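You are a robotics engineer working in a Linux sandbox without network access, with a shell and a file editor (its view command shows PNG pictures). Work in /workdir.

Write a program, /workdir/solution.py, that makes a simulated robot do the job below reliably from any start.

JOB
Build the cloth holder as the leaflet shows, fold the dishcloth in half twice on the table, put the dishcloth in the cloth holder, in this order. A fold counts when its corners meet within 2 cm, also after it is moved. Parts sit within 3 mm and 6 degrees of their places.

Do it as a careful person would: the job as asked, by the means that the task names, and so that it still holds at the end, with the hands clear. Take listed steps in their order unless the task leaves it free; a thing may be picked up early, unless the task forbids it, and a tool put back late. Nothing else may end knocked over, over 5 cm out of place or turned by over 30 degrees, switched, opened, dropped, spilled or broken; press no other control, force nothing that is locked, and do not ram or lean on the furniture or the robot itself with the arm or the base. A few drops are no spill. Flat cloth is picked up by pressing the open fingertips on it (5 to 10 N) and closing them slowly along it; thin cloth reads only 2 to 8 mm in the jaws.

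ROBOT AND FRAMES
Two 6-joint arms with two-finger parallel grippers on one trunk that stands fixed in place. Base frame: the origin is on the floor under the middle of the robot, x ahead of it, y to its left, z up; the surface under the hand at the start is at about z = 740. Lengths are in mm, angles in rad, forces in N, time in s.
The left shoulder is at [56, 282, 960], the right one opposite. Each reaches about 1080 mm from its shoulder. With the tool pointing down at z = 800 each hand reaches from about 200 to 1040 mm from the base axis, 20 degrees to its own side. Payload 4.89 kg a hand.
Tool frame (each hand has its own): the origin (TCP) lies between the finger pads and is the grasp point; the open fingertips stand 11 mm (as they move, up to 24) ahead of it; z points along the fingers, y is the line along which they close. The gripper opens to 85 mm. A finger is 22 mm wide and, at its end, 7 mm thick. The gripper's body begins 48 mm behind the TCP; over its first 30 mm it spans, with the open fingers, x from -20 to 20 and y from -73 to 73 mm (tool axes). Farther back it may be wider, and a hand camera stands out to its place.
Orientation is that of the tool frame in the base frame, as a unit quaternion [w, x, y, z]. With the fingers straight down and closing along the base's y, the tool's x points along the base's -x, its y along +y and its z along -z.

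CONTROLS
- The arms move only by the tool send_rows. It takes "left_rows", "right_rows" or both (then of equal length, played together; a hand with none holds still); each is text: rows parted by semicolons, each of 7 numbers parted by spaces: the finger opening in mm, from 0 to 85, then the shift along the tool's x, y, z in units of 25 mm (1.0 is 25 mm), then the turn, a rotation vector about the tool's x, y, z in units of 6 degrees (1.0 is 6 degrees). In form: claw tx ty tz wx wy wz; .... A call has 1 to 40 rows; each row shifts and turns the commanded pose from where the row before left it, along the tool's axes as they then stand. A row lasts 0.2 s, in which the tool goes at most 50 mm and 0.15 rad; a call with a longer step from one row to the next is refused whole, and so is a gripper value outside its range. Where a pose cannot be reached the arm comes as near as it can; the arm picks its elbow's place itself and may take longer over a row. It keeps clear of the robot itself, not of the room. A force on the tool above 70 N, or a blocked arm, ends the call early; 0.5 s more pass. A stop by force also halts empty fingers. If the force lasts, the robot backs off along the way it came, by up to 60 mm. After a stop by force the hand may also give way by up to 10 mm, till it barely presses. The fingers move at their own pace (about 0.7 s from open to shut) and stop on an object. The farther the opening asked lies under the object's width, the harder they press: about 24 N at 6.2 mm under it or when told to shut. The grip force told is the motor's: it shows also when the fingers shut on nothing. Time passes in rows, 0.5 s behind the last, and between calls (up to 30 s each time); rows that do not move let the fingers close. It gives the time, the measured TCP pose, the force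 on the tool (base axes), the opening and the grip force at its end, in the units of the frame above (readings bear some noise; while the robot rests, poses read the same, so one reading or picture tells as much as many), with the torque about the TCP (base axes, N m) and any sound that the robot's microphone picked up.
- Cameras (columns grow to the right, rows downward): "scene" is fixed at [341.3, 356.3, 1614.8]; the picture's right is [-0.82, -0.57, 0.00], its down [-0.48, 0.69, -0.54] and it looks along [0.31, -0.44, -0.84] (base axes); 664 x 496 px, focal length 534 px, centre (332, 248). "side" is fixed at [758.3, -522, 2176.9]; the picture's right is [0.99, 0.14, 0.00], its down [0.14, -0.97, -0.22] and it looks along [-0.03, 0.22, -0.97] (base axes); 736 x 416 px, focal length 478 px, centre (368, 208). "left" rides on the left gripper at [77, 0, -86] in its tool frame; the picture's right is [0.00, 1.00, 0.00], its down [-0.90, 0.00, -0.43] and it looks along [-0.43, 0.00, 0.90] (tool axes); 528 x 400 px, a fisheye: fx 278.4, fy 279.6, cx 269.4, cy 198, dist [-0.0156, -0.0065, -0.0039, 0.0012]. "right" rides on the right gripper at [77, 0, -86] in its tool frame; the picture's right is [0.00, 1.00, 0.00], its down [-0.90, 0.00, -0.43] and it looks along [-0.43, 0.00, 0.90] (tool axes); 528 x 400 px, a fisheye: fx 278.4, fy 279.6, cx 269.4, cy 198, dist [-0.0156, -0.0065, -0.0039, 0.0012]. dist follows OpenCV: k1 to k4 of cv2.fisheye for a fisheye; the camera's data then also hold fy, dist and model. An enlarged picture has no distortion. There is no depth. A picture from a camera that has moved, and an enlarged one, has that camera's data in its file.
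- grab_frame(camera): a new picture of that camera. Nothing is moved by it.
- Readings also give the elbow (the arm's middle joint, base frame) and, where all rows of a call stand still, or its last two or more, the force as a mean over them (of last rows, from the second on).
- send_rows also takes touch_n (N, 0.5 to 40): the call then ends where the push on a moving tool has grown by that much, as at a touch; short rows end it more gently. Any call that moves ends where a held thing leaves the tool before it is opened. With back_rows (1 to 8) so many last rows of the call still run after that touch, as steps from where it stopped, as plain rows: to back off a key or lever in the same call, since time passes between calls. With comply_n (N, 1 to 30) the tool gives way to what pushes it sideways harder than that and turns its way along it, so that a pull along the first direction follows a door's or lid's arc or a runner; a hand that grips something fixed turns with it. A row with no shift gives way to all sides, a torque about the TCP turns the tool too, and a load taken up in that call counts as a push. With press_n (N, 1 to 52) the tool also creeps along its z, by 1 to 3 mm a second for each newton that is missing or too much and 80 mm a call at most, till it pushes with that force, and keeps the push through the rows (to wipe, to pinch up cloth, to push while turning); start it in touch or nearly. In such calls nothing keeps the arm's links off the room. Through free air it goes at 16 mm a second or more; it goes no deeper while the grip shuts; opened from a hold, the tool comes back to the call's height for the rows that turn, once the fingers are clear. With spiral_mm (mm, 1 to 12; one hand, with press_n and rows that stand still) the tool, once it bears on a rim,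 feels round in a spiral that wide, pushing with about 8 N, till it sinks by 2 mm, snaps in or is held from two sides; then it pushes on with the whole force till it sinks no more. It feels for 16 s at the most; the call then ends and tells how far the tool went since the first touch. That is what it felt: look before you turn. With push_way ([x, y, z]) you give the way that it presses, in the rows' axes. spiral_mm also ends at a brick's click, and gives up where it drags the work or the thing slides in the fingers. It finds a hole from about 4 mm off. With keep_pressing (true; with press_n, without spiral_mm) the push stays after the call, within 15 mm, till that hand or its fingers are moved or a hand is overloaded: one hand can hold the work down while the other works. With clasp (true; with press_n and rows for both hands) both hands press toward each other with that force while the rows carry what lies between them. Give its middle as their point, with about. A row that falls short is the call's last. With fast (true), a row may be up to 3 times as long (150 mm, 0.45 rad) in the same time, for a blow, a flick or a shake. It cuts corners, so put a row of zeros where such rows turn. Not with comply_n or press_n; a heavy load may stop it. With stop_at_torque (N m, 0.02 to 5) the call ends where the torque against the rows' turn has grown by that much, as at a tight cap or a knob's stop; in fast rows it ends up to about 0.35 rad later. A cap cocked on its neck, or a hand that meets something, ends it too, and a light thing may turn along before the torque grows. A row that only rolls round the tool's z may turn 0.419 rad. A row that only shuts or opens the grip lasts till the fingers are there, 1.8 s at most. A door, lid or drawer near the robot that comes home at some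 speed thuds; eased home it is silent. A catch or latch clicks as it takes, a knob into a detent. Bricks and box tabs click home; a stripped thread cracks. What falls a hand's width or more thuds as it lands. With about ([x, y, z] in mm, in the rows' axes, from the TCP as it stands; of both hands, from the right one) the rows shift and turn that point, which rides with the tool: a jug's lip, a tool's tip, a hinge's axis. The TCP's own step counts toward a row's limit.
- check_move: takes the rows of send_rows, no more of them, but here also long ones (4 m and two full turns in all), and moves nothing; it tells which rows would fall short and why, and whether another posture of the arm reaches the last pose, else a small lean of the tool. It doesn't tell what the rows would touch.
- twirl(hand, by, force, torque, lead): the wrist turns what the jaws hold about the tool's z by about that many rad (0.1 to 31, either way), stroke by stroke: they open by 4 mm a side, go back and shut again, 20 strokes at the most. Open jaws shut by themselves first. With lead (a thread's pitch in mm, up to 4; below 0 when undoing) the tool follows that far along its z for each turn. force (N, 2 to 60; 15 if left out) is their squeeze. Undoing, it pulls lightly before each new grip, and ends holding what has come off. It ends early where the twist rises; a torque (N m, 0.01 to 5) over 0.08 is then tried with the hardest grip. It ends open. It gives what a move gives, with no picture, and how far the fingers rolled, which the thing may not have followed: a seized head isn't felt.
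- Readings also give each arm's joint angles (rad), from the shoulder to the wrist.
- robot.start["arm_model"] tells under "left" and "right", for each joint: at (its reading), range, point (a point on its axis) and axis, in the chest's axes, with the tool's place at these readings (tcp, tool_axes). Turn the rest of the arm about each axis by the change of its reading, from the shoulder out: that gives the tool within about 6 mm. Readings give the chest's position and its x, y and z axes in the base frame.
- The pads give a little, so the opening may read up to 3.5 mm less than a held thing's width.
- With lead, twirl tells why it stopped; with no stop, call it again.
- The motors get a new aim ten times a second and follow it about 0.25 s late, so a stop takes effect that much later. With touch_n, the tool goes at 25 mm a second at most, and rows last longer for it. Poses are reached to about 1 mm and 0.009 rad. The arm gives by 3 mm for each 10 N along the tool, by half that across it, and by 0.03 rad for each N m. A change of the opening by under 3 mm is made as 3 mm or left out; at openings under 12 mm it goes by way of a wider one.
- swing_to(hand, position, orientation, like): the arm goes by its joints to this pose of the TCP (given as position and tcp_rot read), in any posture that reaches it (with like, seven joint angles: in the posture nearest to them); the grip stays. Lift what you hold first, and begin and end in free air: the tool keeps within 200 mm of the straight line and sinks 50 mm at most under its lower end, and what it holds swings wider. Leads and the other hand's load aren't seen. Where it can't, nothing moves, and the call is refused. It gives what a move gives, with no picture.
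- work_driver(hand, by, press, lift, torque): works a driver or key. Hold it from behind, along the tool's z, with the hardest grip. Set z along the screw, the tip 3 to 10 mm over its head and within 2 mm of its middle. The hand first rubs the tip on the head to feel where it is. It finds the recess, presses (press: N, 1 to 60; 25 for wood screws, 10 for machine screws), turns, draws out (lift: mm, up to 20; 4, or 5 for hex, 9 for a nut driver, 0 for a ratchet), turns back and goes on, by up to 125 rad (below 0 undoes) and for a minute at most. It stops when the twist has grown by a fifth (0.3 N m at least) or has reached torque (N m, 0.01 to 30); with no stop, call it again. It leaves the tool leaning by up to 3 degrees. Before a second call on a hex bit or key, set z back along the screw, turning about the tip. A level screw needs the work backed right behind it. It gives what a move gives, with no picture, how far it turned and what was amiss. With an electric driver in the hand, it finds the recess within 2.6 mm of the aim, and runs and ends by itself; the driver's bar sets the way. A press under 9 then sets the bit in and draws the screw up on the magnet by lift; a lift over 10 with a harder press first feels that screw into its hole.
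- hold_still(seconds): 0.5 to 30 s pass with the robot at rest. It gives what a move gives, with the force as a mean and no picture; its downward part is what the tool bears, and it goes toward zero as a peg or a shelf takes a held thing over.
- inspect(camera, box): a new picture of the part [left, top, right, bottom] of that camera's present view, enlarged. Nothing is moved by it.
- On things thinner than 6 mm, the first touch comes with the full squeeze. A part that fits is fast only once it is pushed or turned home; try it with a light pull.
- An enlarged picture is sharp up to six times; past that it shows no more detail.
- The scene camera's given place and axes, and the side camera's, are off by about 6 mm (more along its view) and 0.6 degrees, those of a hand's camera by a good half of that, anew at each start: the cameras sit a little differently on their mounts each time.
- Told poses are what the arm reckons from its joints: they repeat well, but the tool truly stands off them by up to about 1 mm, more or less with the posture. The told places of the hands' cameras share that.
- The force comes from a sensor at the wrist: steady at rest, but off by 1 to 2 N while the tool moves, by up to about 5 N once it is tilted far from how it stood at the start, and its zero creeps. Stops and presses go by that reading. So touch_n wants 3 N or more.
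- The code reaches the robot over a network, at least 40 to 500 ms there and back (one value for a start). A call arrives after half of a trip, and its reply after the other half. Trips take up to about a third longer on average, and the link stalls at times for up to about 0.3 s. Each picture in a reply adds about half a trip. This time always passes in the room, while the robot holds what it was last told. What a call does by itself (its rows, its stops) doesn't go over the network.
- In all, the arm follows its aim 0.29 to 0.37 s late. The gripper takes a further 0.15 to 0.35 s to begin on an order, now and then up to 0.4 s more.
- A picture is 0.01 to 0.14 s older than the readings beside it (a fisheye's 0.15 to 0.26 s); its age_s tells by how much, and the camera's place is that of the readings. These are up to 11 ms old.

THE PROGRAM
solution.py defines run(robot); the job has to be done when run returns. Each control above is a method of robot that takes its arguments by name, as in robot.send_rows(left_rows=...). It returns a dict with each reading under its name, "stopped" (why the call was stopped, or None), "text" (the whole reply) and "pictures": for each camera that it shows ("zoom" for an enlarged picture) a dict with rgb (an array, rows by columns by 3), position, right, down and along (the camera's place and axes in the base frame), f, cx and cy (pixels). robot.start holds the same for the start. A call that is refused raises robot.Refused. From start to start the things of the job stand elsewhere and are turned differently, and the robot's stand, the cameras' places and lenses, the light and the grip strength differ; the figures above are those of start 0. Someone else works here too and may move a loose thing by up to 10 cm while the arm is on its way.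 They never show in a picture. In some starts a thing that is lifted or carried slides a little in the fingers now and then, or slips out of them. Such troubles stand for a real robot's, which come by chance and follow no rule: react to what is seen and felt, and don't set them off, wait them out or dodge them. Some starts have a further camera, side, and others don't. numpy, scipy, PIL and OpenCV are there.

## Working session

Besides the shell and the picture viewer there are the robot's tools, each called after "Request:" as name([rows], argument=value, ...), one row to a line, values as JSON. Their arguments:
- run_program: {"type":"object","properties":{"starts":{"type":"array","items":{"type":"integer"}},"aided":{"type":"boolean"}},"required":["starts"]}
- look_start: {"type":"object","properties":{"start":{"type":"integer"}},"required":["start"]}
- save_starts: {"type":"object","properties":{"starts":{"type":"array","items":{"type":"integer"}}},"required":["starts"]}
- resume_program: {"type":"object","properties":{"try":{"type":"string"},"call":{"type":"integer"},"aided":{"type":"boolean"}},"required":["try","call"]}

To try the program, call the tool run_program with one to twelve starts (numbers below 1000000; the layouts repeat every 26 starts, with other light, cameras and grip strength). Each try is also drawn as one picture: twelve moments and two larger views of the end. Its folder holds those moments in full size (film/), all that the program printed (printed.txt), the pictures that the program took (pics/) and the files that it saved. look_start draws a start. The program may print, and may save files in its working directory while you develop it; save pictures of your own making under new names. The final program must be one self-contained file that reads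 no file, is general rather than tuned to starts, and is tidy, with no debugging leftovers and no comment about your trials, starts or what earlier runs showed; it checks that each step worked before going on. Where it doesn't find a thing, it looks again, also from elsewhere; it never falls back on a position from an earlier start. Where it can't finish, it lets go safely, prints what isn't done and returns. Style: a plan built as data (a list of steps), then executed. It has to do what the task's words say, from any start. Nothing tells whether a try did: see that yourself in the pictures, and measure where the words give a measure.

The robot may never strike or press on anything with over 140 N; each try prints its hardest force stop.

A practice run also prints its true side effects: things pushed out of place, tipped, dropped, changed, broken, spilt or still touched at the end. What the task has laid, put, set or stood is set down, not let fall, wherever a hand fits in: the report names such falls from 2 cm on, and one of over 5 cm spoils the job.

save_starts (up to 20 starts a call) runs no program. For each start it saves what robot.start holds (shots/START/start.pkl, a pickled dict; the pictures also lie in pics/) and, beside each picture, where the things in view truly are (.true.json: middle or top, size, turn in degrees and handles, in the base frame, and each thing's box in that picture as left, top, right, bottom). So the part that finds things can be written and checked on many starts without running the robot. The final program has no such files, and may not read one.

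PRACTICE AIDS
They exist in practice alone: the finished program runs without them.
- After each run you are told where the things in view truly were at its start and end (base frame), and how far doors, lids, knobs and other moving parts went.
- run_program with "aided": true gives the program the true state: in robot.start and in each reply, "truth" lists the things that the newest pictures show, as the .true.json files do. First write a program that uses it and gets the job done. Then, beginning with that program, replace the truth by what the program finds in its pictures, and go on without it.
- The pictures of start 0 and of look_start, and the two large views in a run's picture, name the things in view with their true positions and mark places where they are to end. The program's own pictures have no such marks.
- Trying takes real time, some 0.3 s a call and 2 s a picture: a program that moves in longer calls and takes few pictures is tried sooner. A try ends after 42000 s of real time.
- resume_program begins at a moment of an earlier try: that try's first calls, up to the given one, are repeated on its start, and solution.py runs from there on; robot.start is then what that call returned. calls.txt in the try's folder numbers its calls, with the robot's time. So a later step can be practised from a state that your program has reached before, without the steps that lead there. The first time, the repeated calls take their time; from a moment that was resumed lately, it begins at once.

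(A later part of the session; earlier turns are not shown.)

```bash
cd /workdir && ls dev runs view && cat dev/xlib.py && cat dev/e11.py
```

```text
dev:
e1.py
e10.py
e11.py
e2.py
e3.py
e4.py
e5.py
e6.py
e7.py
e8.py
e9.py
sheet.py
show.py
tile.py
truths.py
xlib.py

runs:
003_start1
004_start21
005_start16
006_start16
006_start2
007_start16
008_start2
009_start16
010_start16
011_start16
012_start16
013_start16
014_start16
015_start16
016_start20
016_start29
016_start3
016_start46

view:
a.png
scene0.png
scene12.png
scene18.png
scene24.png
scene6.png
import numpy as np, cv2, time, pickle
from scipy.spatial.transform import Rotation as Rot
np.set_printoptions(precision=1, suppress=True, linewidth=200)
DOWN=np.diag([-1.,1.,-1.])
def rz(a): return Rot.from_rotvec([0,0,a]).as_matrix()
def down(yaw=0., lean=0., toward=None):
    R=rz(yaw)@DOWN
    if lean:
        t=yaw if toward is None else toward
        R=Rot.from_rotvec(lean*np.array([np.sin(t),-np.cos(t),0])).as_matrix()@R
    return R
class X:
    def __init__(s,robot):
        s.r=robot; s.s=robot.start
        if 'left_position' not in s.s: s.s=robot.hold_still(seconds=0.5)
        s.claw={h:(85 if s.s[h+'_width']>80 else (0 if s.s[h+'_finger_force']>5 else s.s[h+'_width'])) for h in('left','right')}
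    def pose(s,h):
        q=s.s[h+'_tcp_rot']; return np.array(s.s[h+'_position']),Rot.from_quat([*q[1:],q[0]]).as_matrix()
    def text(s,h,poses):
        p,R=s.pose(h); out=[]
        for q,Q,c in poses:
            out.append(' '.join('%.5f'%v for v in [c,*(R.T@(q-p)/25),*(Rot.from_matrix(R.T@Q).as_rotvec()/np.radians(6))])); p,R=q,Q
        s.claw[h]=poses[-1][2]
        return ';'.join(out)
    def send(s,tr,**k):
        n=len(next(iter(tr.values())))
        for i in range(0,n,40):
            s.s=s.r.send_rows(**{h+'_rows':s.text(h,t[i:i+40]) for h,t in tr.items()},**k)
            if s.s['stopped']: break
        return s.s
    def line(s,a,b,n,c):
        w=Rot.from_matrix(a[1].T@b[1]).as_rotvec()
        return [(a[0]+(b[0]-a[0])*t,a[1]@Rot.from_rotvec(w*t).as_matrix(),c) for t in np.arange(1,n+1)/n]
    def steps(s,a,b,step): return int(max(1,np.ceil(np.linalg.norm(b[0]-a[0])/step),np.ceil(Rot.from_matrix(a[1].T@b[1]).magnitude()/0.14)))
    def multi(s,ways,step=40,claw=None,**k):
        cur={h:s.pose(h) for h in ways}; tr={h:[] for h in ways}
        for i in range(len(next(iter(ways.values())))):
            nx={h:(np.array(w[i][0],float),cur[h][1] if w[i][1] is None else w[i][1]) for h,w in ways.items()}
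            n=max(s.steps(cur[h],nx[h],step) for h in ways)
            for h in ways: tr[h]+=s.line(cur[h],nx[h],n,s.claw[h] if claw is None else claw)
            cur=nx
        return s.send(tr,**k)
    def go(s,h,p,R=None,**k): return s.multi({h:[(p,R)]},**k)
    def by(s,h,d,**k): return s.go(h,s.pose(h)[0]+d,**k)
    def grip(s,hs,cs,**k):
        if isinstance(hs,str): hs=[hs]
        return s.send({h:[(*s.pose(h),c) for c in cs] for h in hs},**k)
    def true(s,name): return [t for t in s.s['truth'] if t['name']==name and 'centre' in t]
    def show(s,h,tag=''):
        print(tag,'t',s.s['time_s'],h,s.s[h+'_position'],'F',s.s[h+'_wrist_force'],'w',s.s[h+'_width'],s.s[h+'_finger_force'],[ (k,v) for k,v in s.s.items() if not k.startswith(('stopped in','left_','right_','chest','left joints','right joints')) and k not in('text','truth','pictures','time_s','stopped','arm_model')])
    def cloth(s,tag=''):
        t=s.true('dishcloth')[0]; print(tag,'cloth',{k:v for k,v in t.items() if k not in('name','corners','box')}); return np.array(t['own_corners'])
    def zoom(s,cam,P,r):
        c=s.cams[cam] if hasattr(s,'cams') and cam in s.cams else None
        if c is None:
            c=s.r.start['pictures'].get(cam) or s.r.grab_frame(camera=cam)['pictures'][cam]
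            s.cams={**getattr(s,'cams',{}),cam:c}
        d=np.array(P)-c['position']; z=d@c['along']; u=c['cx']+c['f']*(d@c['right'])/z; v=c['cy']+c['f']*(d@c['down'])/z; q=c['f']*r/z
        H,W=c['rgb'].shape[:2]
        return s.r.inspect(camera=cam,box=[int(max(0,u-q)),int(max(0,v-q*.75)),int(min(W,u+q)),int(min(H,v+q*.75))])
def fish(c,P):
    d=np.array(P)-c['position']; v=np.array([d@c['right'],d@c['down'],d@c['along']]); r=np.hypot(v[0],v[1]); t=np.arctan2(r,v[2]); k=c['dist']
    t=t*(1+k[0]*t**2+k[1]*t**4+k[2]*t**6+k[3]*t**8); return c['cx']+c['f']*t*v[0]/r,c['cy']+c['fy']*t*v[1]/r,c['f']/np.linalg.norm(d)
def run(robot):
    x=X(robot); t0=time.time(); log=[]
    c0=robot.start['pictures']['left']
    def shot(h,tag,P=None,r=40):
        if P is None: o=robot.grab_frame(camera=h); pic=o['pictures'][h]
        else:
            p,R=x.pose(h); c=dict(c0,position=p+R@[76.5,0,-86],right=R[:,1],down=R@[-.902,0,-.431],along=R@[-.431,0,.902])
            u,v,s=fish(c,P); q=s*r
            o=robot.inspect(camera=h,box=[int(max(0,u-q)),int(max(0,v-q)),int(min(528,u+q)),int(min(400,v+q))]); pic=o['pictures']['zoom']
        x.s['truth']=o['truth']
        log.append((tag,pic,x.pose(h),P,o['truth']))
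    b=x.true('cloth holder')[0]; yaw=np.radians(b['yaw']+90); c=np.array(b['centre']); Q=rz(yaw)
    posts=sorted([np.array(t['centre']) for t in x.true('corner post')],key=lambda p:p[0])
    rails=sorted(x.true('holder rail'),key=lambda t:-t['centre'][1])
    def view(P,yaw,d,lean=-0.2):
        R=down(yaw,lean); return P-R@(np.array([76.5,0,-86])+d*np.array([-np.sin(.2),0,np.cos(.2)])),R
    B=np.mean(posts,0)+[0,-110,-30]
    x.multi({'left':[view(c,0,380)],'right':[view(B,0,380)]}); shot('left','survey'); shot('right','survey'); shot('right','board',B,200)
    x.multi({'left':[view(c,1.0,280,0.1)],'right':[view(B,1.0,280,0.1)]}); shot('left','base',c,160); shot('right','board',B,160)
    x.multi({'left':[view(c,-1.0,280)],'right':[view(B,-1.0,280)]}); shot('left','base',c,160); shot('right','board',B,160)
    x.go('right',[520,-650,1000],down(0))
    h='left'
    S=[c+Q@[u,v,14] for u,v in((104,104),(-104,104),(104,-104),(-104,-104))]
    def near(name,P):
        t=min(x.true(name),key=lambda t:np.linalg.norm(t['centre']-P)); return np.array(t['centre'])-P,t['tilt'],t['yaw']
    for P,s in zip(posts,S):
        R=down(0)
        x.multi({h:[([*x.pose(h)[0][:2],900],None),([P[0],P[1],900],R),([P[0],P[1],860],R)]},claw=40)
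        shot(h,'post',P,50)
        x.go(h,[P[0],P[1],794],step=20); x.grip(h,[0]); x.show(h,'grip')
        x.multi({h:[([P[0],P[1],890],R),([s[0],s[1],890],R),([s[0],s[1],835],R)]},step=35)
        shot(h,'over',s+[0,0,30],70); print('held',near('corner post',x.pose(h)[0]))
        x.go(h,[s[0],s[1],816],step=10)
        x.go(h,[s[0],s[1],795],step=3,touch_n=5); x.show(h,'ins')
        if x.pose(h)[0][2]>800:
            x.grip(h,[0]*3,press_n=15,spiral_mm=4); x.show(h,'spiral')
        x.grip(h,[40]); print('placed',near('corner post',s))
    for t,(a,b) in zip(rails,((S[0],S[1]),(S[2],S[3]))):
        ang=(np.radians(t['yaw'])+np.pi)%np.pi-np.pi/2; R=down(ang); P=np.array(t['centre'])+R[:,0]*20
        x.multi({h:[([*x.pose(h)[0][:2],900],None),([P[0],P[1],900],R)]},claw=40)
        shot(h,'rail',np.array(t['centre']),130)
        x.go(h,[P[0],P[1],777],step=25); x.grip(h,[0]); x.show(h,'grip')
        R2=down(yaw); s=(a+b)/2+R2[:,0]*20
        x.multi({h:[([P[0],P[1],880],R),([s[0],s[1],880],R2),([s[0],s[1],860],R2)]},step=35)
        shot(h,'railover'); shot(h,'eye',b+[0,0,70],35); print('held',near('holder rail',x.pose(h)[0]))
        x.go(h,[s[0],s[1],815],step=3,touch_n=5); x.show(h,'ins')
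        if x.pose(h)[0][2]>826:
            x.grip(h,[0]*3,press_n=15,spiral_mm=4); x.show(h,'spiral')
        x.grip(h,[40]); print('placed',near('holder rail',(a+b)/2))
    x.multi({h:[([*x.pose(h)[0][:2],900],None),view(c,0,320)]},claw=85); shot(h,'built',c,170)
    pickle.dump(log,open('log.pkl','wb'))
    print(time.time()-t0)
```

```bash
cd /workdir && cat dev/truths.py && python3 dev/truths.py | head -150
```

```text
import json,glob,sys
def truth(s):
    out=[]
    for f in glob.glob(f'/workdir/shots/{s}/pics/*.true.json'):
        for t in json.load(open(f))['things']:
            t.pop('box',None)
            if t not in out: out.append(t)
    return out
if __name__=='__main__':
  for s in range(26):
    print('==',s)
    for t in sorted(truth(s),key=lambda t:t['name']):
        if t['name']=='dishcloth': print('  cloth',[[int(a) for a in c] for c in t['own_corners']],t['lies_open'])
        elif t['name'] in('corner post',): print('  p',[int(a) for a in t['centre']],[int(a) for a in t['size']],t['tilt'],end='')
        else: print('  ',t['name'],[int(a) for a in t.get('centre',t.get('top'))],[int(a) for a in t.get('size',[])],t.get('yaw'),t.get('tilt'),end=';')
    print()
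== 0
   cloth holder [757, 80, 754] [240, 240, 28] -109.0 0;   cloth holder [757, 80, 754] [188, 220] -109.0 None;  p [640, -364, 784] [14, 14, 68] 0  p [700, -363, 784] [14, 14, 68] 0  p [760, -362, 784] [14, 14, 68] 0  p [820, -361, 784] [14, 14, 68] 0  cloth [[605, 18, 783], [600, -272, 745], [903, -279, 743], [896, 17, 743]] 0.99
   holder rail [686, -599, 754] [21, 228, 14] 52.0 5;   holder rail [732, -477, 757] [21, 228, 14] -89.0 0;   holder rail [731, -422, 757] [21, 228, 14] -89.0 0;   rail board [732, -447, 750] [230, 270, 20] -89.0 0;   red t-shirt [845, 567, 742] [] None None;   table [945, -140, 740] [2100, 780] 90.0 None;
== 1
   cloth holder [753, 257, 754] [240, 240, 28] -85.0 0;   cloth holder [753, 257, 754] [188, 220] -85.0 None;   cloth holder leaflet [1005, -75, 873] [420, 193, 265] -90.0 0;  p [588, -252, 784] [14, 14, 68] 0  p [648, -254, 784] [14, 14, 68] 0  p [708, -256, 784] [14, 14, 68] 0  p [768, -258, 784] [14, 14, 68] 0  cloth [[551, 128, 743], [548, -174, 745], [852, -183, 743], [854, 119, 743]] 1.0
   holder rail [673, -425, 757] [21, 228, 14] -92.0 0;   holder rail [674, -370, 757] [21, 228, 14] -92.0 0;   holder rail [676, -315, 757] [21, 228, 14] -92.0 0;   rail board [675, -340, 750] [230, 270, 20] -92.0 0;   red t-shirt [795, 667, 742] [] None None;   table [895, -40, 740] [2100, 780] 90.0 None;
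== 2
   cloth holder [641, 167, 754] [240, 240, 28] -88.0 0;   cloth holder [641, 167, 754] [188, 220] -88.0 None;   cloth holder leaflet [924, -44, 873] [420, 193, 265] -79.0 0;  p [505, -355, 784] [14, 14, 68] 0  p [565, -355, 784] [14, 14, 68] 0  p [625, -355, 784] [14, 14, 68] 0  p [685, -355, 784] [14, 14, 68] 0  cloth [[451, 28, 743], [448, -274, 745], [752, -283, 743], [754, 19, 743]] 1.0
   holder rail [576, -589, 747] [21, 228, 14] 81.0 0;   holder rail [595, -470, 757] [21, 228, 14] -90.0 0;   holder rail [595, -415, 757] [21, 228, 14] -90.0 0;   rail board [595, -440, 750] [230, 270, 20] -90.0 0;   table [795, -140, 740] [2100, 780] 90.0 None;
== 3
   cloth holder [562, 319, 754] [240, 240, 28] -105.0 0;   cloth holder [562, 319, 754] [188, 220] -105.0 None;   cloth holder leaflet [923, 28, 873] [420, 193, 265] -87.0 0;  p [482, -218, 784] [14, 14, 68] 0  p [542, -216, 784] [14, 14, 68] 0  p [602, -213, 784] [14, 14, 68] 0  p [661, -211, 784] [14, 14, 68] 0  cloth [[451, 177, 743], [448, -125, 745], [752, -133, 743], [754, 169, 743]] 1.0
   holder rail [578, -384, 757] [21, 228, 14] -88.0 0;   holder rail [576, -329, 757] [21, 228, 14] -88.0 0;   holder rail [570, -259, 757] [21, 228, 14] 86.0 0;   rail board [575, -299, 750] [230, 270, 20] -88.0 0;   table [795, 10, 740] [2100, 780] 90.0 None;
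== 4
   cloth holder [653, 244, 754] [240, 240, 28] -92.0 0;   cloth holder [653, 244, 754] [188, 220] -92.0 None;   cloth holder leaflet [948, 35, 873] [420, 193, 265] -88.0 0;  p [505, -255, 784] [14, 14, 68] 0  p [565, -255, 784] [14, 14, 68] 0  p [625, -255, 784] [14, 14, 68] 0  p [685, -255, 784] [14, 14, 68] 0  cloth [[451, 127, 743], [448, -175, 745], [752, -183, 743], [754, 119, 745]] 1.0
   holder rail [598, -509, 747] [21, 228, 14] 73.0 0;   holder rail [595, -370, 757] [21, 228, 14] -90.0 0;   holder rail [538, -298, 757] [21, 228, 14] 91.0 0;   rail board [595, -340, 750] [230, 270, 20] -90.0 0;   red t-shirt [695, 666, 742] [] None None;   table [795, -40, 740] [2100, 780] 90.0 None;
== 5
   cloth holder [629, 216, 754] [240, 240, 28] -74.0 0;   cloth holder [629, 216, 754] [188, 220] -74.0 None;  p [555, -305, 784] [14, 14, 68] 0  p [615, -305, 784] [14, 14, 68] 0  p [675, -305, 784] [14, 14, 68] 0  p [735, -305, 784] [14, 14, 68] 0  cloth [[497, 74, 743], [499, -225, 745], [802, -232, 743], [800, 70, 743]] 1.0
   holder rail [588, -518, 755] [21, 228, 14] 59.0 8;   holder rail [645, -420, 757] [21, 228, 14] -90.0 0;   holder rail [645, -365, 757] [21, 228, 14] -90.0 0;   rail board [645, -390, 750] [230, 270, 20] -90.0 0;   table [845, -90, 740] [2100, 780] 90.0 None;
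== 6
   cloth holder [657, 115, 754] [240, 240, 28] -79.0 0;   cloth holder [657, 115, 754] [188, 220] -79.0 None;  p [530, -304, 784] [14, 14, 68] 0  p [590, -304, 784] [14, 14, 68] 0  p [650, -305, 784] [14, 14, 68] 0  p [710, -306, 784] [14, 14, 68] 0  cloth [[505, 72, 743], [497, -220, 745], [801, -231, 743], [803, 63, 770]] 1.0
   holder rail [559, -481, 757] [21, 228, 14] 84.0 0;   holder rail [618, -420, 757] [21, 228, 14] -91.0 0;   holder rail [619, -365, 757] [21, 228, 14] -91.0 0;   rail board [619, -390, 750] [230, 270, 20] -91.0 0;   table [845, -90, 740] [2100, 780] 90.0 None;
== 7
   cloth holder [769, 314, 755] [240, 240, 28] -68.0 1;   cloth holder [769, 314, 755] [188, 220] -68.0 None;  p [663, -203, 784] [14, 14, 68] 0  p [723, -206, 784] [14, 14, 68] 0  p [783, -209, 784] [14, 14, 68] 0  p [843, -211, 784] [14, 14, 68] 0  cloth [[601, 178, 743], [598, -124, 745], [902, -133, 743], [902, 170, 743]] 1.0
   holder rail [720, -462, 753] [21, 228, 14] -152.0 4;   holder rail [747, -322, 757] [21, 228, 14] -93.0 0;   holder rail [731, -247, 757] [21, 228, 14] -98.0 0;   rail board [749, -292, 750] [230, 270, 20] -93.0 0;   table [945, 10, 740] [2100, 780] 90.0 None;
== 8
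   cloth holder [639, 201, 754] [240, 240, 28] -94.0 0;   cloth holder [639, 201, 754] [188, 220] -94.0 None;  p [544, -308, 784] [14, 14, 68] 0  p [604, -309, 784] [14, 14, 68] 0  p [664, -310, 784] [14, 14, 68] 0  p [724, -310, 784] [14, 14, 68] 0  cloth [[501, 77, 743], [498, -225, 745], [802, -233, 743], [804, 69, 743]] 1.0
   holder rail [559, -545, 754] [21, 228, 14] 41.0 5;   holder rail [632, -424, 757] [21, 228, 14] -91.0 0;   holder rail [633, -369, 757] [21, 228, 14] -91.0 0;   rail board [632, -394, 750] [230, 270, 20] -91.0 0;   table [845, -90, 740] [2100, 780] 90.0 None;
== 9
   cloth holder [759, 161, 754] [240, 240, 28] -79.0 0;   cloth holder [759, 161, 754] [188, 220] -79.0 None;  p [655, -355, 784] [14, 14, 68] 0  p [715, -355, 784] [14, 14, 68] 0  p [775, -355, 784] [14, 14, 68] 0  p [835, -355, 784] [14, 14, 68] 0  cloth [[601, 27, 743], [598, -275, 745], [902, -283, 743], [904, 19, 743]] 1.0
   holder rail [742, -558, 757] [21, 228, 14] -113.0 11;   holder rail [745, -470, 757] [21, 228, 14] -90.0 0;   holder rail [668, -405, 757] [21, 228, 14] 89.0 0;   table [945, -140, 740] [2100, 780] 90.0 None;
== 10
   cloth holder [764, 144, 754] [240, 240, 28] -65.0 0;   cloth holder [764, 144, 754] [188, 220] -65.0 None;  p [655, -305, 784] [14, 14, 68] 0  p [715, -305, 784] [14, 14, 68] 0  p [775, -305, 784] [14, 14, 68] 0  p [835, -305, 784] [14, 14, 68] 0  cloth [[611, 78, 743], [598, -221, 745], [901, -231, 743], [902, 69, 753]] 1.0
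   holder rail [739, -534, 753] [21, 228, 14] -113.0 7;   holder rail [745, -420, 757] [21, 228, 14] -90.0 0;   holder rail [745, -365, 757] [21, 228, 14] -90.0 0;   rail board [745, -390, 750] [230, 270, 20] -90.0 0;   table [945, -90, 740] [2100, 780] 90.0 None;
== 11
   cloth holder [700, 239, 754] [240, 240, 28] -93.0 0;   cloth holder [700, 239, 754] [188, 220] -93.0 None;  p [538, -259, 784] [14, 14, 68] 0  p [598, -258, 784] [14, 14, 68] 0  p [658, -257, 784] [14, 14, 68] 0  p [718, -256, 784] [14, 14, 68] 0  cloth [[501, 127, 743], [498, -174, 745], [802, -183, 743], [803, 115, 758]] 1.0
   holder rail [595, -498, 747] [21, 228, 14] 74.0 0;   holder rail [629, -373, 757] [21, 228, 14] -89.0 0;   holder rail [629, -318, 757] [21, 228, 14] -89.0 0;   rail board [629, -343, 750] [230, 270, 20] -89.0 0;   red t-shirt [745, 666, 742] [] None None;   table [845, -40, 740] [2100, 780] 90.0 None;
== 12
   cloth holder [681, 97, 754] [240, 240, 28] -103.0 0;   cloth holder [681, 97, 754] [188, 220] -103.0 None;  p [605, -355, 784] [14, 14, 68] 0  p [665, -355, 784] [14, 14, 68] 0  p [725, -355, 784] [14, 14, 68] 0  p [785, -355, 784] [14, 14, 68] 0  cloth [[556, 19, 781], [549, -273, 745], [852, -280, 743], [839, 22, 743]] 1.0
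   holder rail [667, -594, 752] [21, 228, 14] 110.0 7;   holder rail [695, -470, 757] [21, 228, 14] -90.0 0;   holder rail [695, -415, 757] [21, 228, 14] -90.0 0;   rail board [695, -440, 750] [230, 270, 20] -90.0 0;   table [895, -140, 740] [2100, 780] 90.0 None;
== 13
   cloth holder [835, 134, 754] [240, 240, 28] -100.0 0;   cloth holder [835, 134, 754] [188, 220] -100.0 None;  p [705, -305, 784] [14, 14, 68] 0  p [765, -305, 784] [14, 14, 68] 0  p [825, -305, 784] [14, 14, 68] 0  p [885, -305, 784] [14, 14, 68] 0  cloth [[669, 80, 743], [649, -222, 745], [953, -230, 743], [953, 61, 756]] 1.0
   holder rail [783, -560, 747] [21, 228, 14] 80.0 0;   holder rail [728, -423, 757] [21, 228, 14] -100.0 0;   holder rail [795, -365, 757] [21, 228, 14] -90.0 0;   rail board [795, -390, 750] [230, 270, 20] -90.0 0;   table [995, -90, 740] [2100, 780] 90.0 None;
== 14
   cloth holder [607, 98, 754] [240, 240, 28] -84.0 0;   cloth holder [607, 98, 754] [188, 220] -84.0 None;   cloth holder leaflet [977, -221, 873] [420, 193, 265] -69.0 0;  p [555, -405, 784] [14, 14, 68] 0  p [615, -405, 784] [14, 14, 68] 0  p [675, -405, 784] [14, 14, 68] 0  p [735, -405, 784] [14, 14, 68] 0  cloth [[502, -25, 757], [497, -321, 745], [800, -332, 743], [804, -30, 743]] 1.0
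   holder rail [635, -652, 752] [21, 228, 14] -114.0 6;   holder rail [645, -520, 757] [21, 228, 14] -90.0 0;   holder rail [645, -465, 757] [21, 228, 14] -90.0 0;   rail board [645, -490, 750] [230, 270, 20] -90.0 0;   table [845, -190, 740] [2100, 780] 90.0 None;
== 15
   cloth holder [780, 251, 754] [240, 240, 28] -94.0 0;   cloth holder [780, 251, 754] [188, 220] -94.0 None;  p [655, -305, 784] [14, 14, 68] 0  p [715, -305, 784] [14, 14, 68] 0  p [775, -305, 784] [14, 14, 68] 0  p [835, -305, 784] [14, 14, 68] 0  cloth [[601, 77, 743], [598, -225, 745], [902, -233, 743], [904, 69, 743]] 1.0
   holder rail [688, -530, 747] [21, 228, 14] -99.0 0;   holder rail [745, -420, 757] [21, 228, 14] -90.0 0;   holder rail [779, -357, 757] [21, 228, 14] -97.0 0;   rail board [745, -390, 750] [230, 270, 20] -90.0 0;   table [945, -90, 740] [2100, 780] 90.0 None;
== 16
   cloth holder [649, 183, 754] [240, 240, 28] -103.0 0;   cloth holder [649, 183, 754] [188, 220] -103.0 None;  p [555, -355, 784] [14, 14, 68] 0  p [615, -355, 784] [14, 14, 68] 0  p [675, -355, 784] [14, 14, 68] 0  p [735, -355, 784] [14, 14, 68] 0  cloth [[501, 27, 743], [498, -275, 745], [802, -283, 743], [804, 19, 743]] 1.0
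   holder rail [604, -611, 754] [21, 228, 14] -11.0 3;   holder rail [591, -457, 757] [21, 228, 14] 89.0 0;   holder rail [645, -415, 757] [21, 228, 14] -90.0 0;   rail board [645, -440, 750] [230, 270, 20] -90.0 0;   table [845, -140, 740] [2100, 780] 90.0 None;
== 17
   cloth holder [869, 203, 754] [240, 240, 28] -94.0 0;   cloth holder [869, 203, 754] [188, 220] -94.0 None;  p [712, -346, 784] [14, 14, 68] 0  p [772, -352, 784] [14, 14, 68] 0  p [832, -357, 784] [14, 14, 68] 0  p [891, -362, 784] [14, 14, 68] 0  cloth [[651, 27, 743], [648, -275, 745], [952, -283, 743], [954, 19, 743]] 1.0
   holder rail [737, -608, 753] [21, 228, 14] -140.0 4;   holder rail [792, -469, 757] [21, 228, 14] -95.0 0;   holder rail [796, -414, 757] [21, 228, 14] -95.0 0;   table [995, -140, 740] [2100, 780] 90.0 None;
== 18
   cloth holder [639, 103, 755] [240, 240, 28] -107.0 1;   cloth holder [639, 103, 755] [188, 220] -107.0 None;  p [555, -405, 784] [14, 14, 68] 0  p [615, -405, 784] [14, 14, 68] 0  p [675, -405, 784] [14, 14, 68] 0  p [735, -405, 784] [14, 14, 68] 0  cloth [[506, -21, 743], [499, -323, 745], [801, -331, 743], [804, -30, 743]] 1.0
   holder rail [634, -672, 747] [21, 228, 14] -57.0 0;   holder rail [645, -520, 757] [21, 228, 14] -90.0 0;   holder rail [645, -465, 757] [21, 228, 14] -90.0 0;   rail board [645, -490, 750] [230, 270, 20] -90.0 0;   table [845, -190, 740] [2100, 780] 90.0 None;
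== 19
   cloth holder [827, 192, 754] [240, 240, 28] -56.0 0;   cloth holder [827, 192, 754] [188, 220] -56.0 None;  p [687, -307, 784] [14, 14, 68] 0  p [747, -313, 784] [14, 14, 68] 0  p [807, -318, 784] [14, 14, 68] 0  p [867, -323, 784] [14, 14, 68] 0  cloth [[657, 80, 743], [655, -219, 759], [952, -231, 743], [947, 72, 743]] 1.0
   holder rail [729, -557, 753] [21, 228, 14] -123.0 5;   holder rail [767, -430, 757] [21, 228, 14] -95.0 0;   holder rail [647, -262, 756] [21, 228, 14] 2.0 5;   rail board [770, -400, 750] [230, 270, 20] -95.0 0;   table [995, -90, 740] [2100, 780] 90.0 None;
== 20
   cloth holder [634, 328, 754] [240, 240, 28] -85.0 0;   cloth holder [634, 328, 754] [188, 220] -85.0 None;   cloth holder leaflet [894, 41, 873] [420, 193, 265] -94.0 0;  p [496, -204, 784] [14, 14, 68] 0  p [556, -207, 784] [14, 14, 68] 0  p [616, -210, 784] [14, 14, 68] 0  p [676, -212, 784] [14, 14, 68] 0  cloth [[451, 177, 743], [448, -125, 745], [752, -133, 743], [754, 169, 743]] 1.0
   holder rail [563, -402, 757] [21, 228, 14] -89.0 0;   holder rail [581, -323, 757] [21, 228, 14] -93.0 0;   holder rail [499, -269, 757] [21, 228, 14] 94.0 0;   rail board [582, -293, 750] [230, 270, 20] -93.0 0;   red t-shirt [695, 716, 742] [] None None;   table [795, 10, 740] [2100, 780] 90.0 None;
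== 21
   cloth holder [696, 200, 754] [240, 240, 28] -66.0 0;   cloth holder [696, 200, 754] [188, 220] -66.0 None;  p [605, -205, 784] [14, 14, 68] 0  p [665, -205, 784] [14, 14, 68] 0  p [725, -205, 784] [14, 14, 68] 0  p [785, -205, 784] [14, 14, 68] 0  cloth [[553, 174, 748], [548, -118, 745], [850, -131, 743], [852, 162, 779]] 1.0
   holder rail [695, -375, 757] [21, 228, 14] -90.0 0;   holder rail [695, -320, 757] [21, 228, 14] -90.0 0;   holder rail [543, -283, 747] [21, 228, 14] -1.0 0;   rail board [695, -290, 750] [230, 270, 20] -90.0 0;   table [895, 10, 740] [2100, 780] 90.0 None;
== 22
   cloth holder [775, 301, 754] [240, 240, 28] -87.0 0;   cloth holder [775, 301, 754] [188, 220] -87.0 None;  p [705, -255, 784] [14, 14, 68] 0  p [765, -255, 784] [14, 14, 68] 0  p [825, -255, 784] [14, 14, 68] 0  p [885, -255, 784] [14, 14, 68] 0  cloth [[651, 127, 743], [648, -175, 745], [952, -183, 743], [954, 119, 743]] 1.0
   holder rail [743, -509, 754] [21, 228, 14] 173.0 3;   holder rail [795, -370, 757] [21, 228, 14] -90.0 0;   holder rail [795, -315, 757] [21, 228, 14] -90.0 0;   rail board [795, -340, 750] [230, 270, 20] -90.0 0;   table [995, -40, 740] [2100, 780] 90.0 None;
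== 23
   cloth holder [680, 167, 754] [240, 240, 28] -72.0 0;   cloth holder [680, 167, 754] [188, 220] -72.0 None;   cloth holder leaflet [1020, 103, 873] [420, 193, 265] -72.0 0;  p [555, -255, 784] [14, 14, 68] 0  p [615, -255, 784] [14, 14, 68] 0  p [675, -255, 784] [14, 14, 68] 0  p [735, -255, 784] [14, 14, 68] 0  cloth [[508, 126, 743], [498, -170, 745], [800, -181, 743], [799, 114, 775]] 1.0
   holder rail [584, -484, 747] [21, 228, 14] -89.0 0;   holder rail [645, -370, 757] [21, 228, 14] -90.0 0;   holder rail [645, -315, 757] [21, 228, 14] -90.0 0;   rail board [645, -340, 750] [230, 270, 20] -90.0 0;   table [845, -40, 740] [2100, 780] 90.0 None;
== 24
   cloth holder [776, 119, 754] [240, 240, 28] -91.0 0;   cloth holder [776, 119, 754] [188, 220] -91.0 None;  p [590, -413, 784] [14, 14, 68] 0  p [650, -410, 784] [14, 14, 68] 0  p [710, -407, 784] [14, 14, 68] 0  p [770, -404, 784] [14, 14, 68] 0  cloth [[551, -23, 743], [548, -325, 745], [852, -333, 743], [854, -31, 743]] 1.0
   holder rail [602, -600, 757] [21, 228, 14] -68.0 0;   holder rail [686, -523, 757] [21, 228, 14] -87.0 0;   holder rail [683, -468, 757] [21, 228, 14] -87.0 0;   rail board [684, -493, 750] [230, 270, 20] -87.0 0;   red t-shirt [795, 516, 742] [] None None;   table [895, -190, 740] [2100, 780] 90.0 None;
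== 25
   cloth holder [747, 172, 754] [240, 240, 28] -84.0 0;   cloth holder [747, 172, 754] [188, 220] -84.0 None;  p [655, -355, 784] [14, 14, 68] 0  p [715, -355, 784] [14, 14, 68] 0  p [775, -355, 784] [14, 14, 68] 0  p [835, -355, 784] [14, 14, 68] 0  cloth [[601, 27, 743], [598, -275, 745], [902, -283, 743], [904, 19, 743]] 1.0
   holder rail [745, -606, 752] [21, 228, 14] 116.0 5;   holder rail [745, -470, 757] [21, 228, 14] -90.0 0;   holder rail [745, -415, 757] [21, 228, 14] -90.0 0;   rail board [745, -440, 750] [230, 270, 20] -90.0 0;   table [945, -140, 740] [2100, 780] 90.0 None;
```

```bash
cd /workdir && cat dev/tile.py && ls runs/016_start3 runs/016_start3/pics | head -80 && python3 -c "
import pickle
L=pickle.load(open('runs/016_start3/log.pkl','rb'))
for i,l in enumerate(L): print(i,l[0],l[1]['rgb'].shape,l[1]['f'],l[1]['position'])
print(L[0][1].keys()); print({k:v for k,v in L[2][1].items() if k!='rgb'})
"
```

```text
import sys,cv2,numpy as np,os
def tile(files,out,cols=3,w=None):
    ims=[cv2.imread(f) if isinstance(f,str) else f for f in files]
    if w: ims=[cv2.resize(i,(w,int(i.shape[0]*w/i.shape[1])),interpolation=cv2.INTER_AREA) for i in ims]
    H=max(i.shape[0] for i in ims);W=max(i.shape[1] for i in ims)
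    rows=(len(ims)+cols-1)//cols
    o=np.zeros((rows*H,cols*W,3),np.uint8)
    for k,i in enumerate(ims):
        i=i.copy()
        if isinstance(files[k],str): cv2.putText(i,os.path.basename(files[k])[:-4],(3,14),0,.45,(0,255,255),1)
        o[k//cols*H:k//cols*H+i.shape[0],k%cols*W:k%cols*W+i.shape[1]]=i
    cv2.imwrite(out,o)
if __name__=='__main__':
    tile(sys.argv[4:],sys.argv[1],int(sys.argv[2]),int(sys.argv[3]))
runs/016_start3:
calls.txt
film
film.png
log.pkl
pics
printed.txt
solution.py

runs/016_start3/pics:
000_left.json
000_left.png
000_right.json
000_right.png
000_scene.json
000_scene.png
000_side.json
000_side.png
002_left.json
002_left.png
003_right.json
003_right.png
004_zoom.json
004_zoom.png
007_zoom.json
007_zoom.png
008_zoom.json
008_zoom.png
011_zoom.json
011_zoom.png
012_zoom.json
012_zoom.png
016_zoom.json
016_zoom.png
021_zoom.json
021_zoom.png
028_zoom.json
028_zoom.png
033_zoom.json
033_zoom.png
041_zoom.json
041_zoom.png
046_zoom.json
046_zoom.png
054_zoom.json
054_zoom.png
059_zoom.json
059_zoom.png
065_zoom.json
065_zoom.png
071_left.json
071_left.png
072_zoom.json
072_zoom.png
077_zoom.json
077_zoom.png
082_left.json
082_left.png
083_zoom.json
083_zoom.png
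089_zoom.json
089_zoom.png
0 survey (400, 528, 3) 278.4 [ 561.1  317.6 1134.2]
1 survey (400, 528, 3) 278.4 [ 571.4 -324.4 1133.6]
2 board (528, 528, 3) 352.2 [ 571.4 -324.4 1133.6]
3 base (528, 528, 3) 316.0 [ 517.5  249.2 1022.5]
4 board (528, 528, 3) 314.7 [ 528.  -392.9 1022.3]
5 base (528, 528, 3) 313.3 [ 561.7  319.1 1033.3]
6 board (528, 528, 3) 313.3 [ 571.9 -325.6 1033. ]
7 post (528, 528, 3) 896.0 [ 405.  -218.8  946.1]
8 over (528, 528, 3) 431.2 [615.2 390.1 922. ]
9 post (528, 528, 3) 888.1 [ 466.1 -217.5  945.6]
10 over (528, 528, 3) 428.5 [414.4 446.7 921.5]
11 post (528, 528, 3) 888.1 [ 526.3 -213.5  944.7]
12 over (528, 528, 3) 430.9 [558.6 189.7 921.6]
13 post (528, 528, 3) 896.0 [ 583.7 -211.6  946.5]
14 over (528, 528, 3) 421.3 [358.4 244.5 919.3]
15 rail (528, 528, 3) 394.4 [ 472.4 -252.7  986.5]
16 railover (400, 528, 3) 278.4 [493.3 444.  944.3]
17 eye (528, 528, 3) 623.9 [493.3 443.9 944.3]
18 rail (528, 528, 3) 390.9 [ 479.4 -333.2  986.1]
19 railover (400, 528, 3) 278.4 [441.7 242.8 946.9]
20 eye (528, 528, 3) 639.1 [441.7 242.7 946.9]
21 built (528, 528, 3) 347.3 [ 562.5  318.4 1073.2]
dict_keys(['position', 'right', 'down', 'along', 'f', 'cx', 'cy', 'fy', 'dist', 'model', 'age_s', 'rgb'])
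{'position': array([ 571.4, -324.4, 1133.6]), 'right': array([-1.5e-03,  1.0e+00,  3.0e-04]), 'down': array([0.9692, 0.0014, 0.2464]), 'along': array([ 2.464e-01,  7.000e-04, -9.692e-01]), 'f': 352.2, 'cx': 266.0, 'cy': 386.1, 'age_s': 0.246}
```

```bash
cd /workdir && P=runs/016_start3/pics && python3 dev/tile.py view/a.png 3 528 $P/002_left.png $P/003_right.png $P/004_zoom.png $P/007_zoom.png $P/008_zoom.png $P/011_zoom.png $P/012_zoom.png $P/016_zoom.png $P/021_zoom.png && python3 dev/tile.py view/b.png 3 528 $P/033_zoom.png $P/065_zoom.png $P/071_left.png $P/072_zoom.png $P/077_zoom.png $P/082_left.png $P/083_zoom.png $P/089_zoom.png $P/000_scene.png
```

```text
(no output)
```

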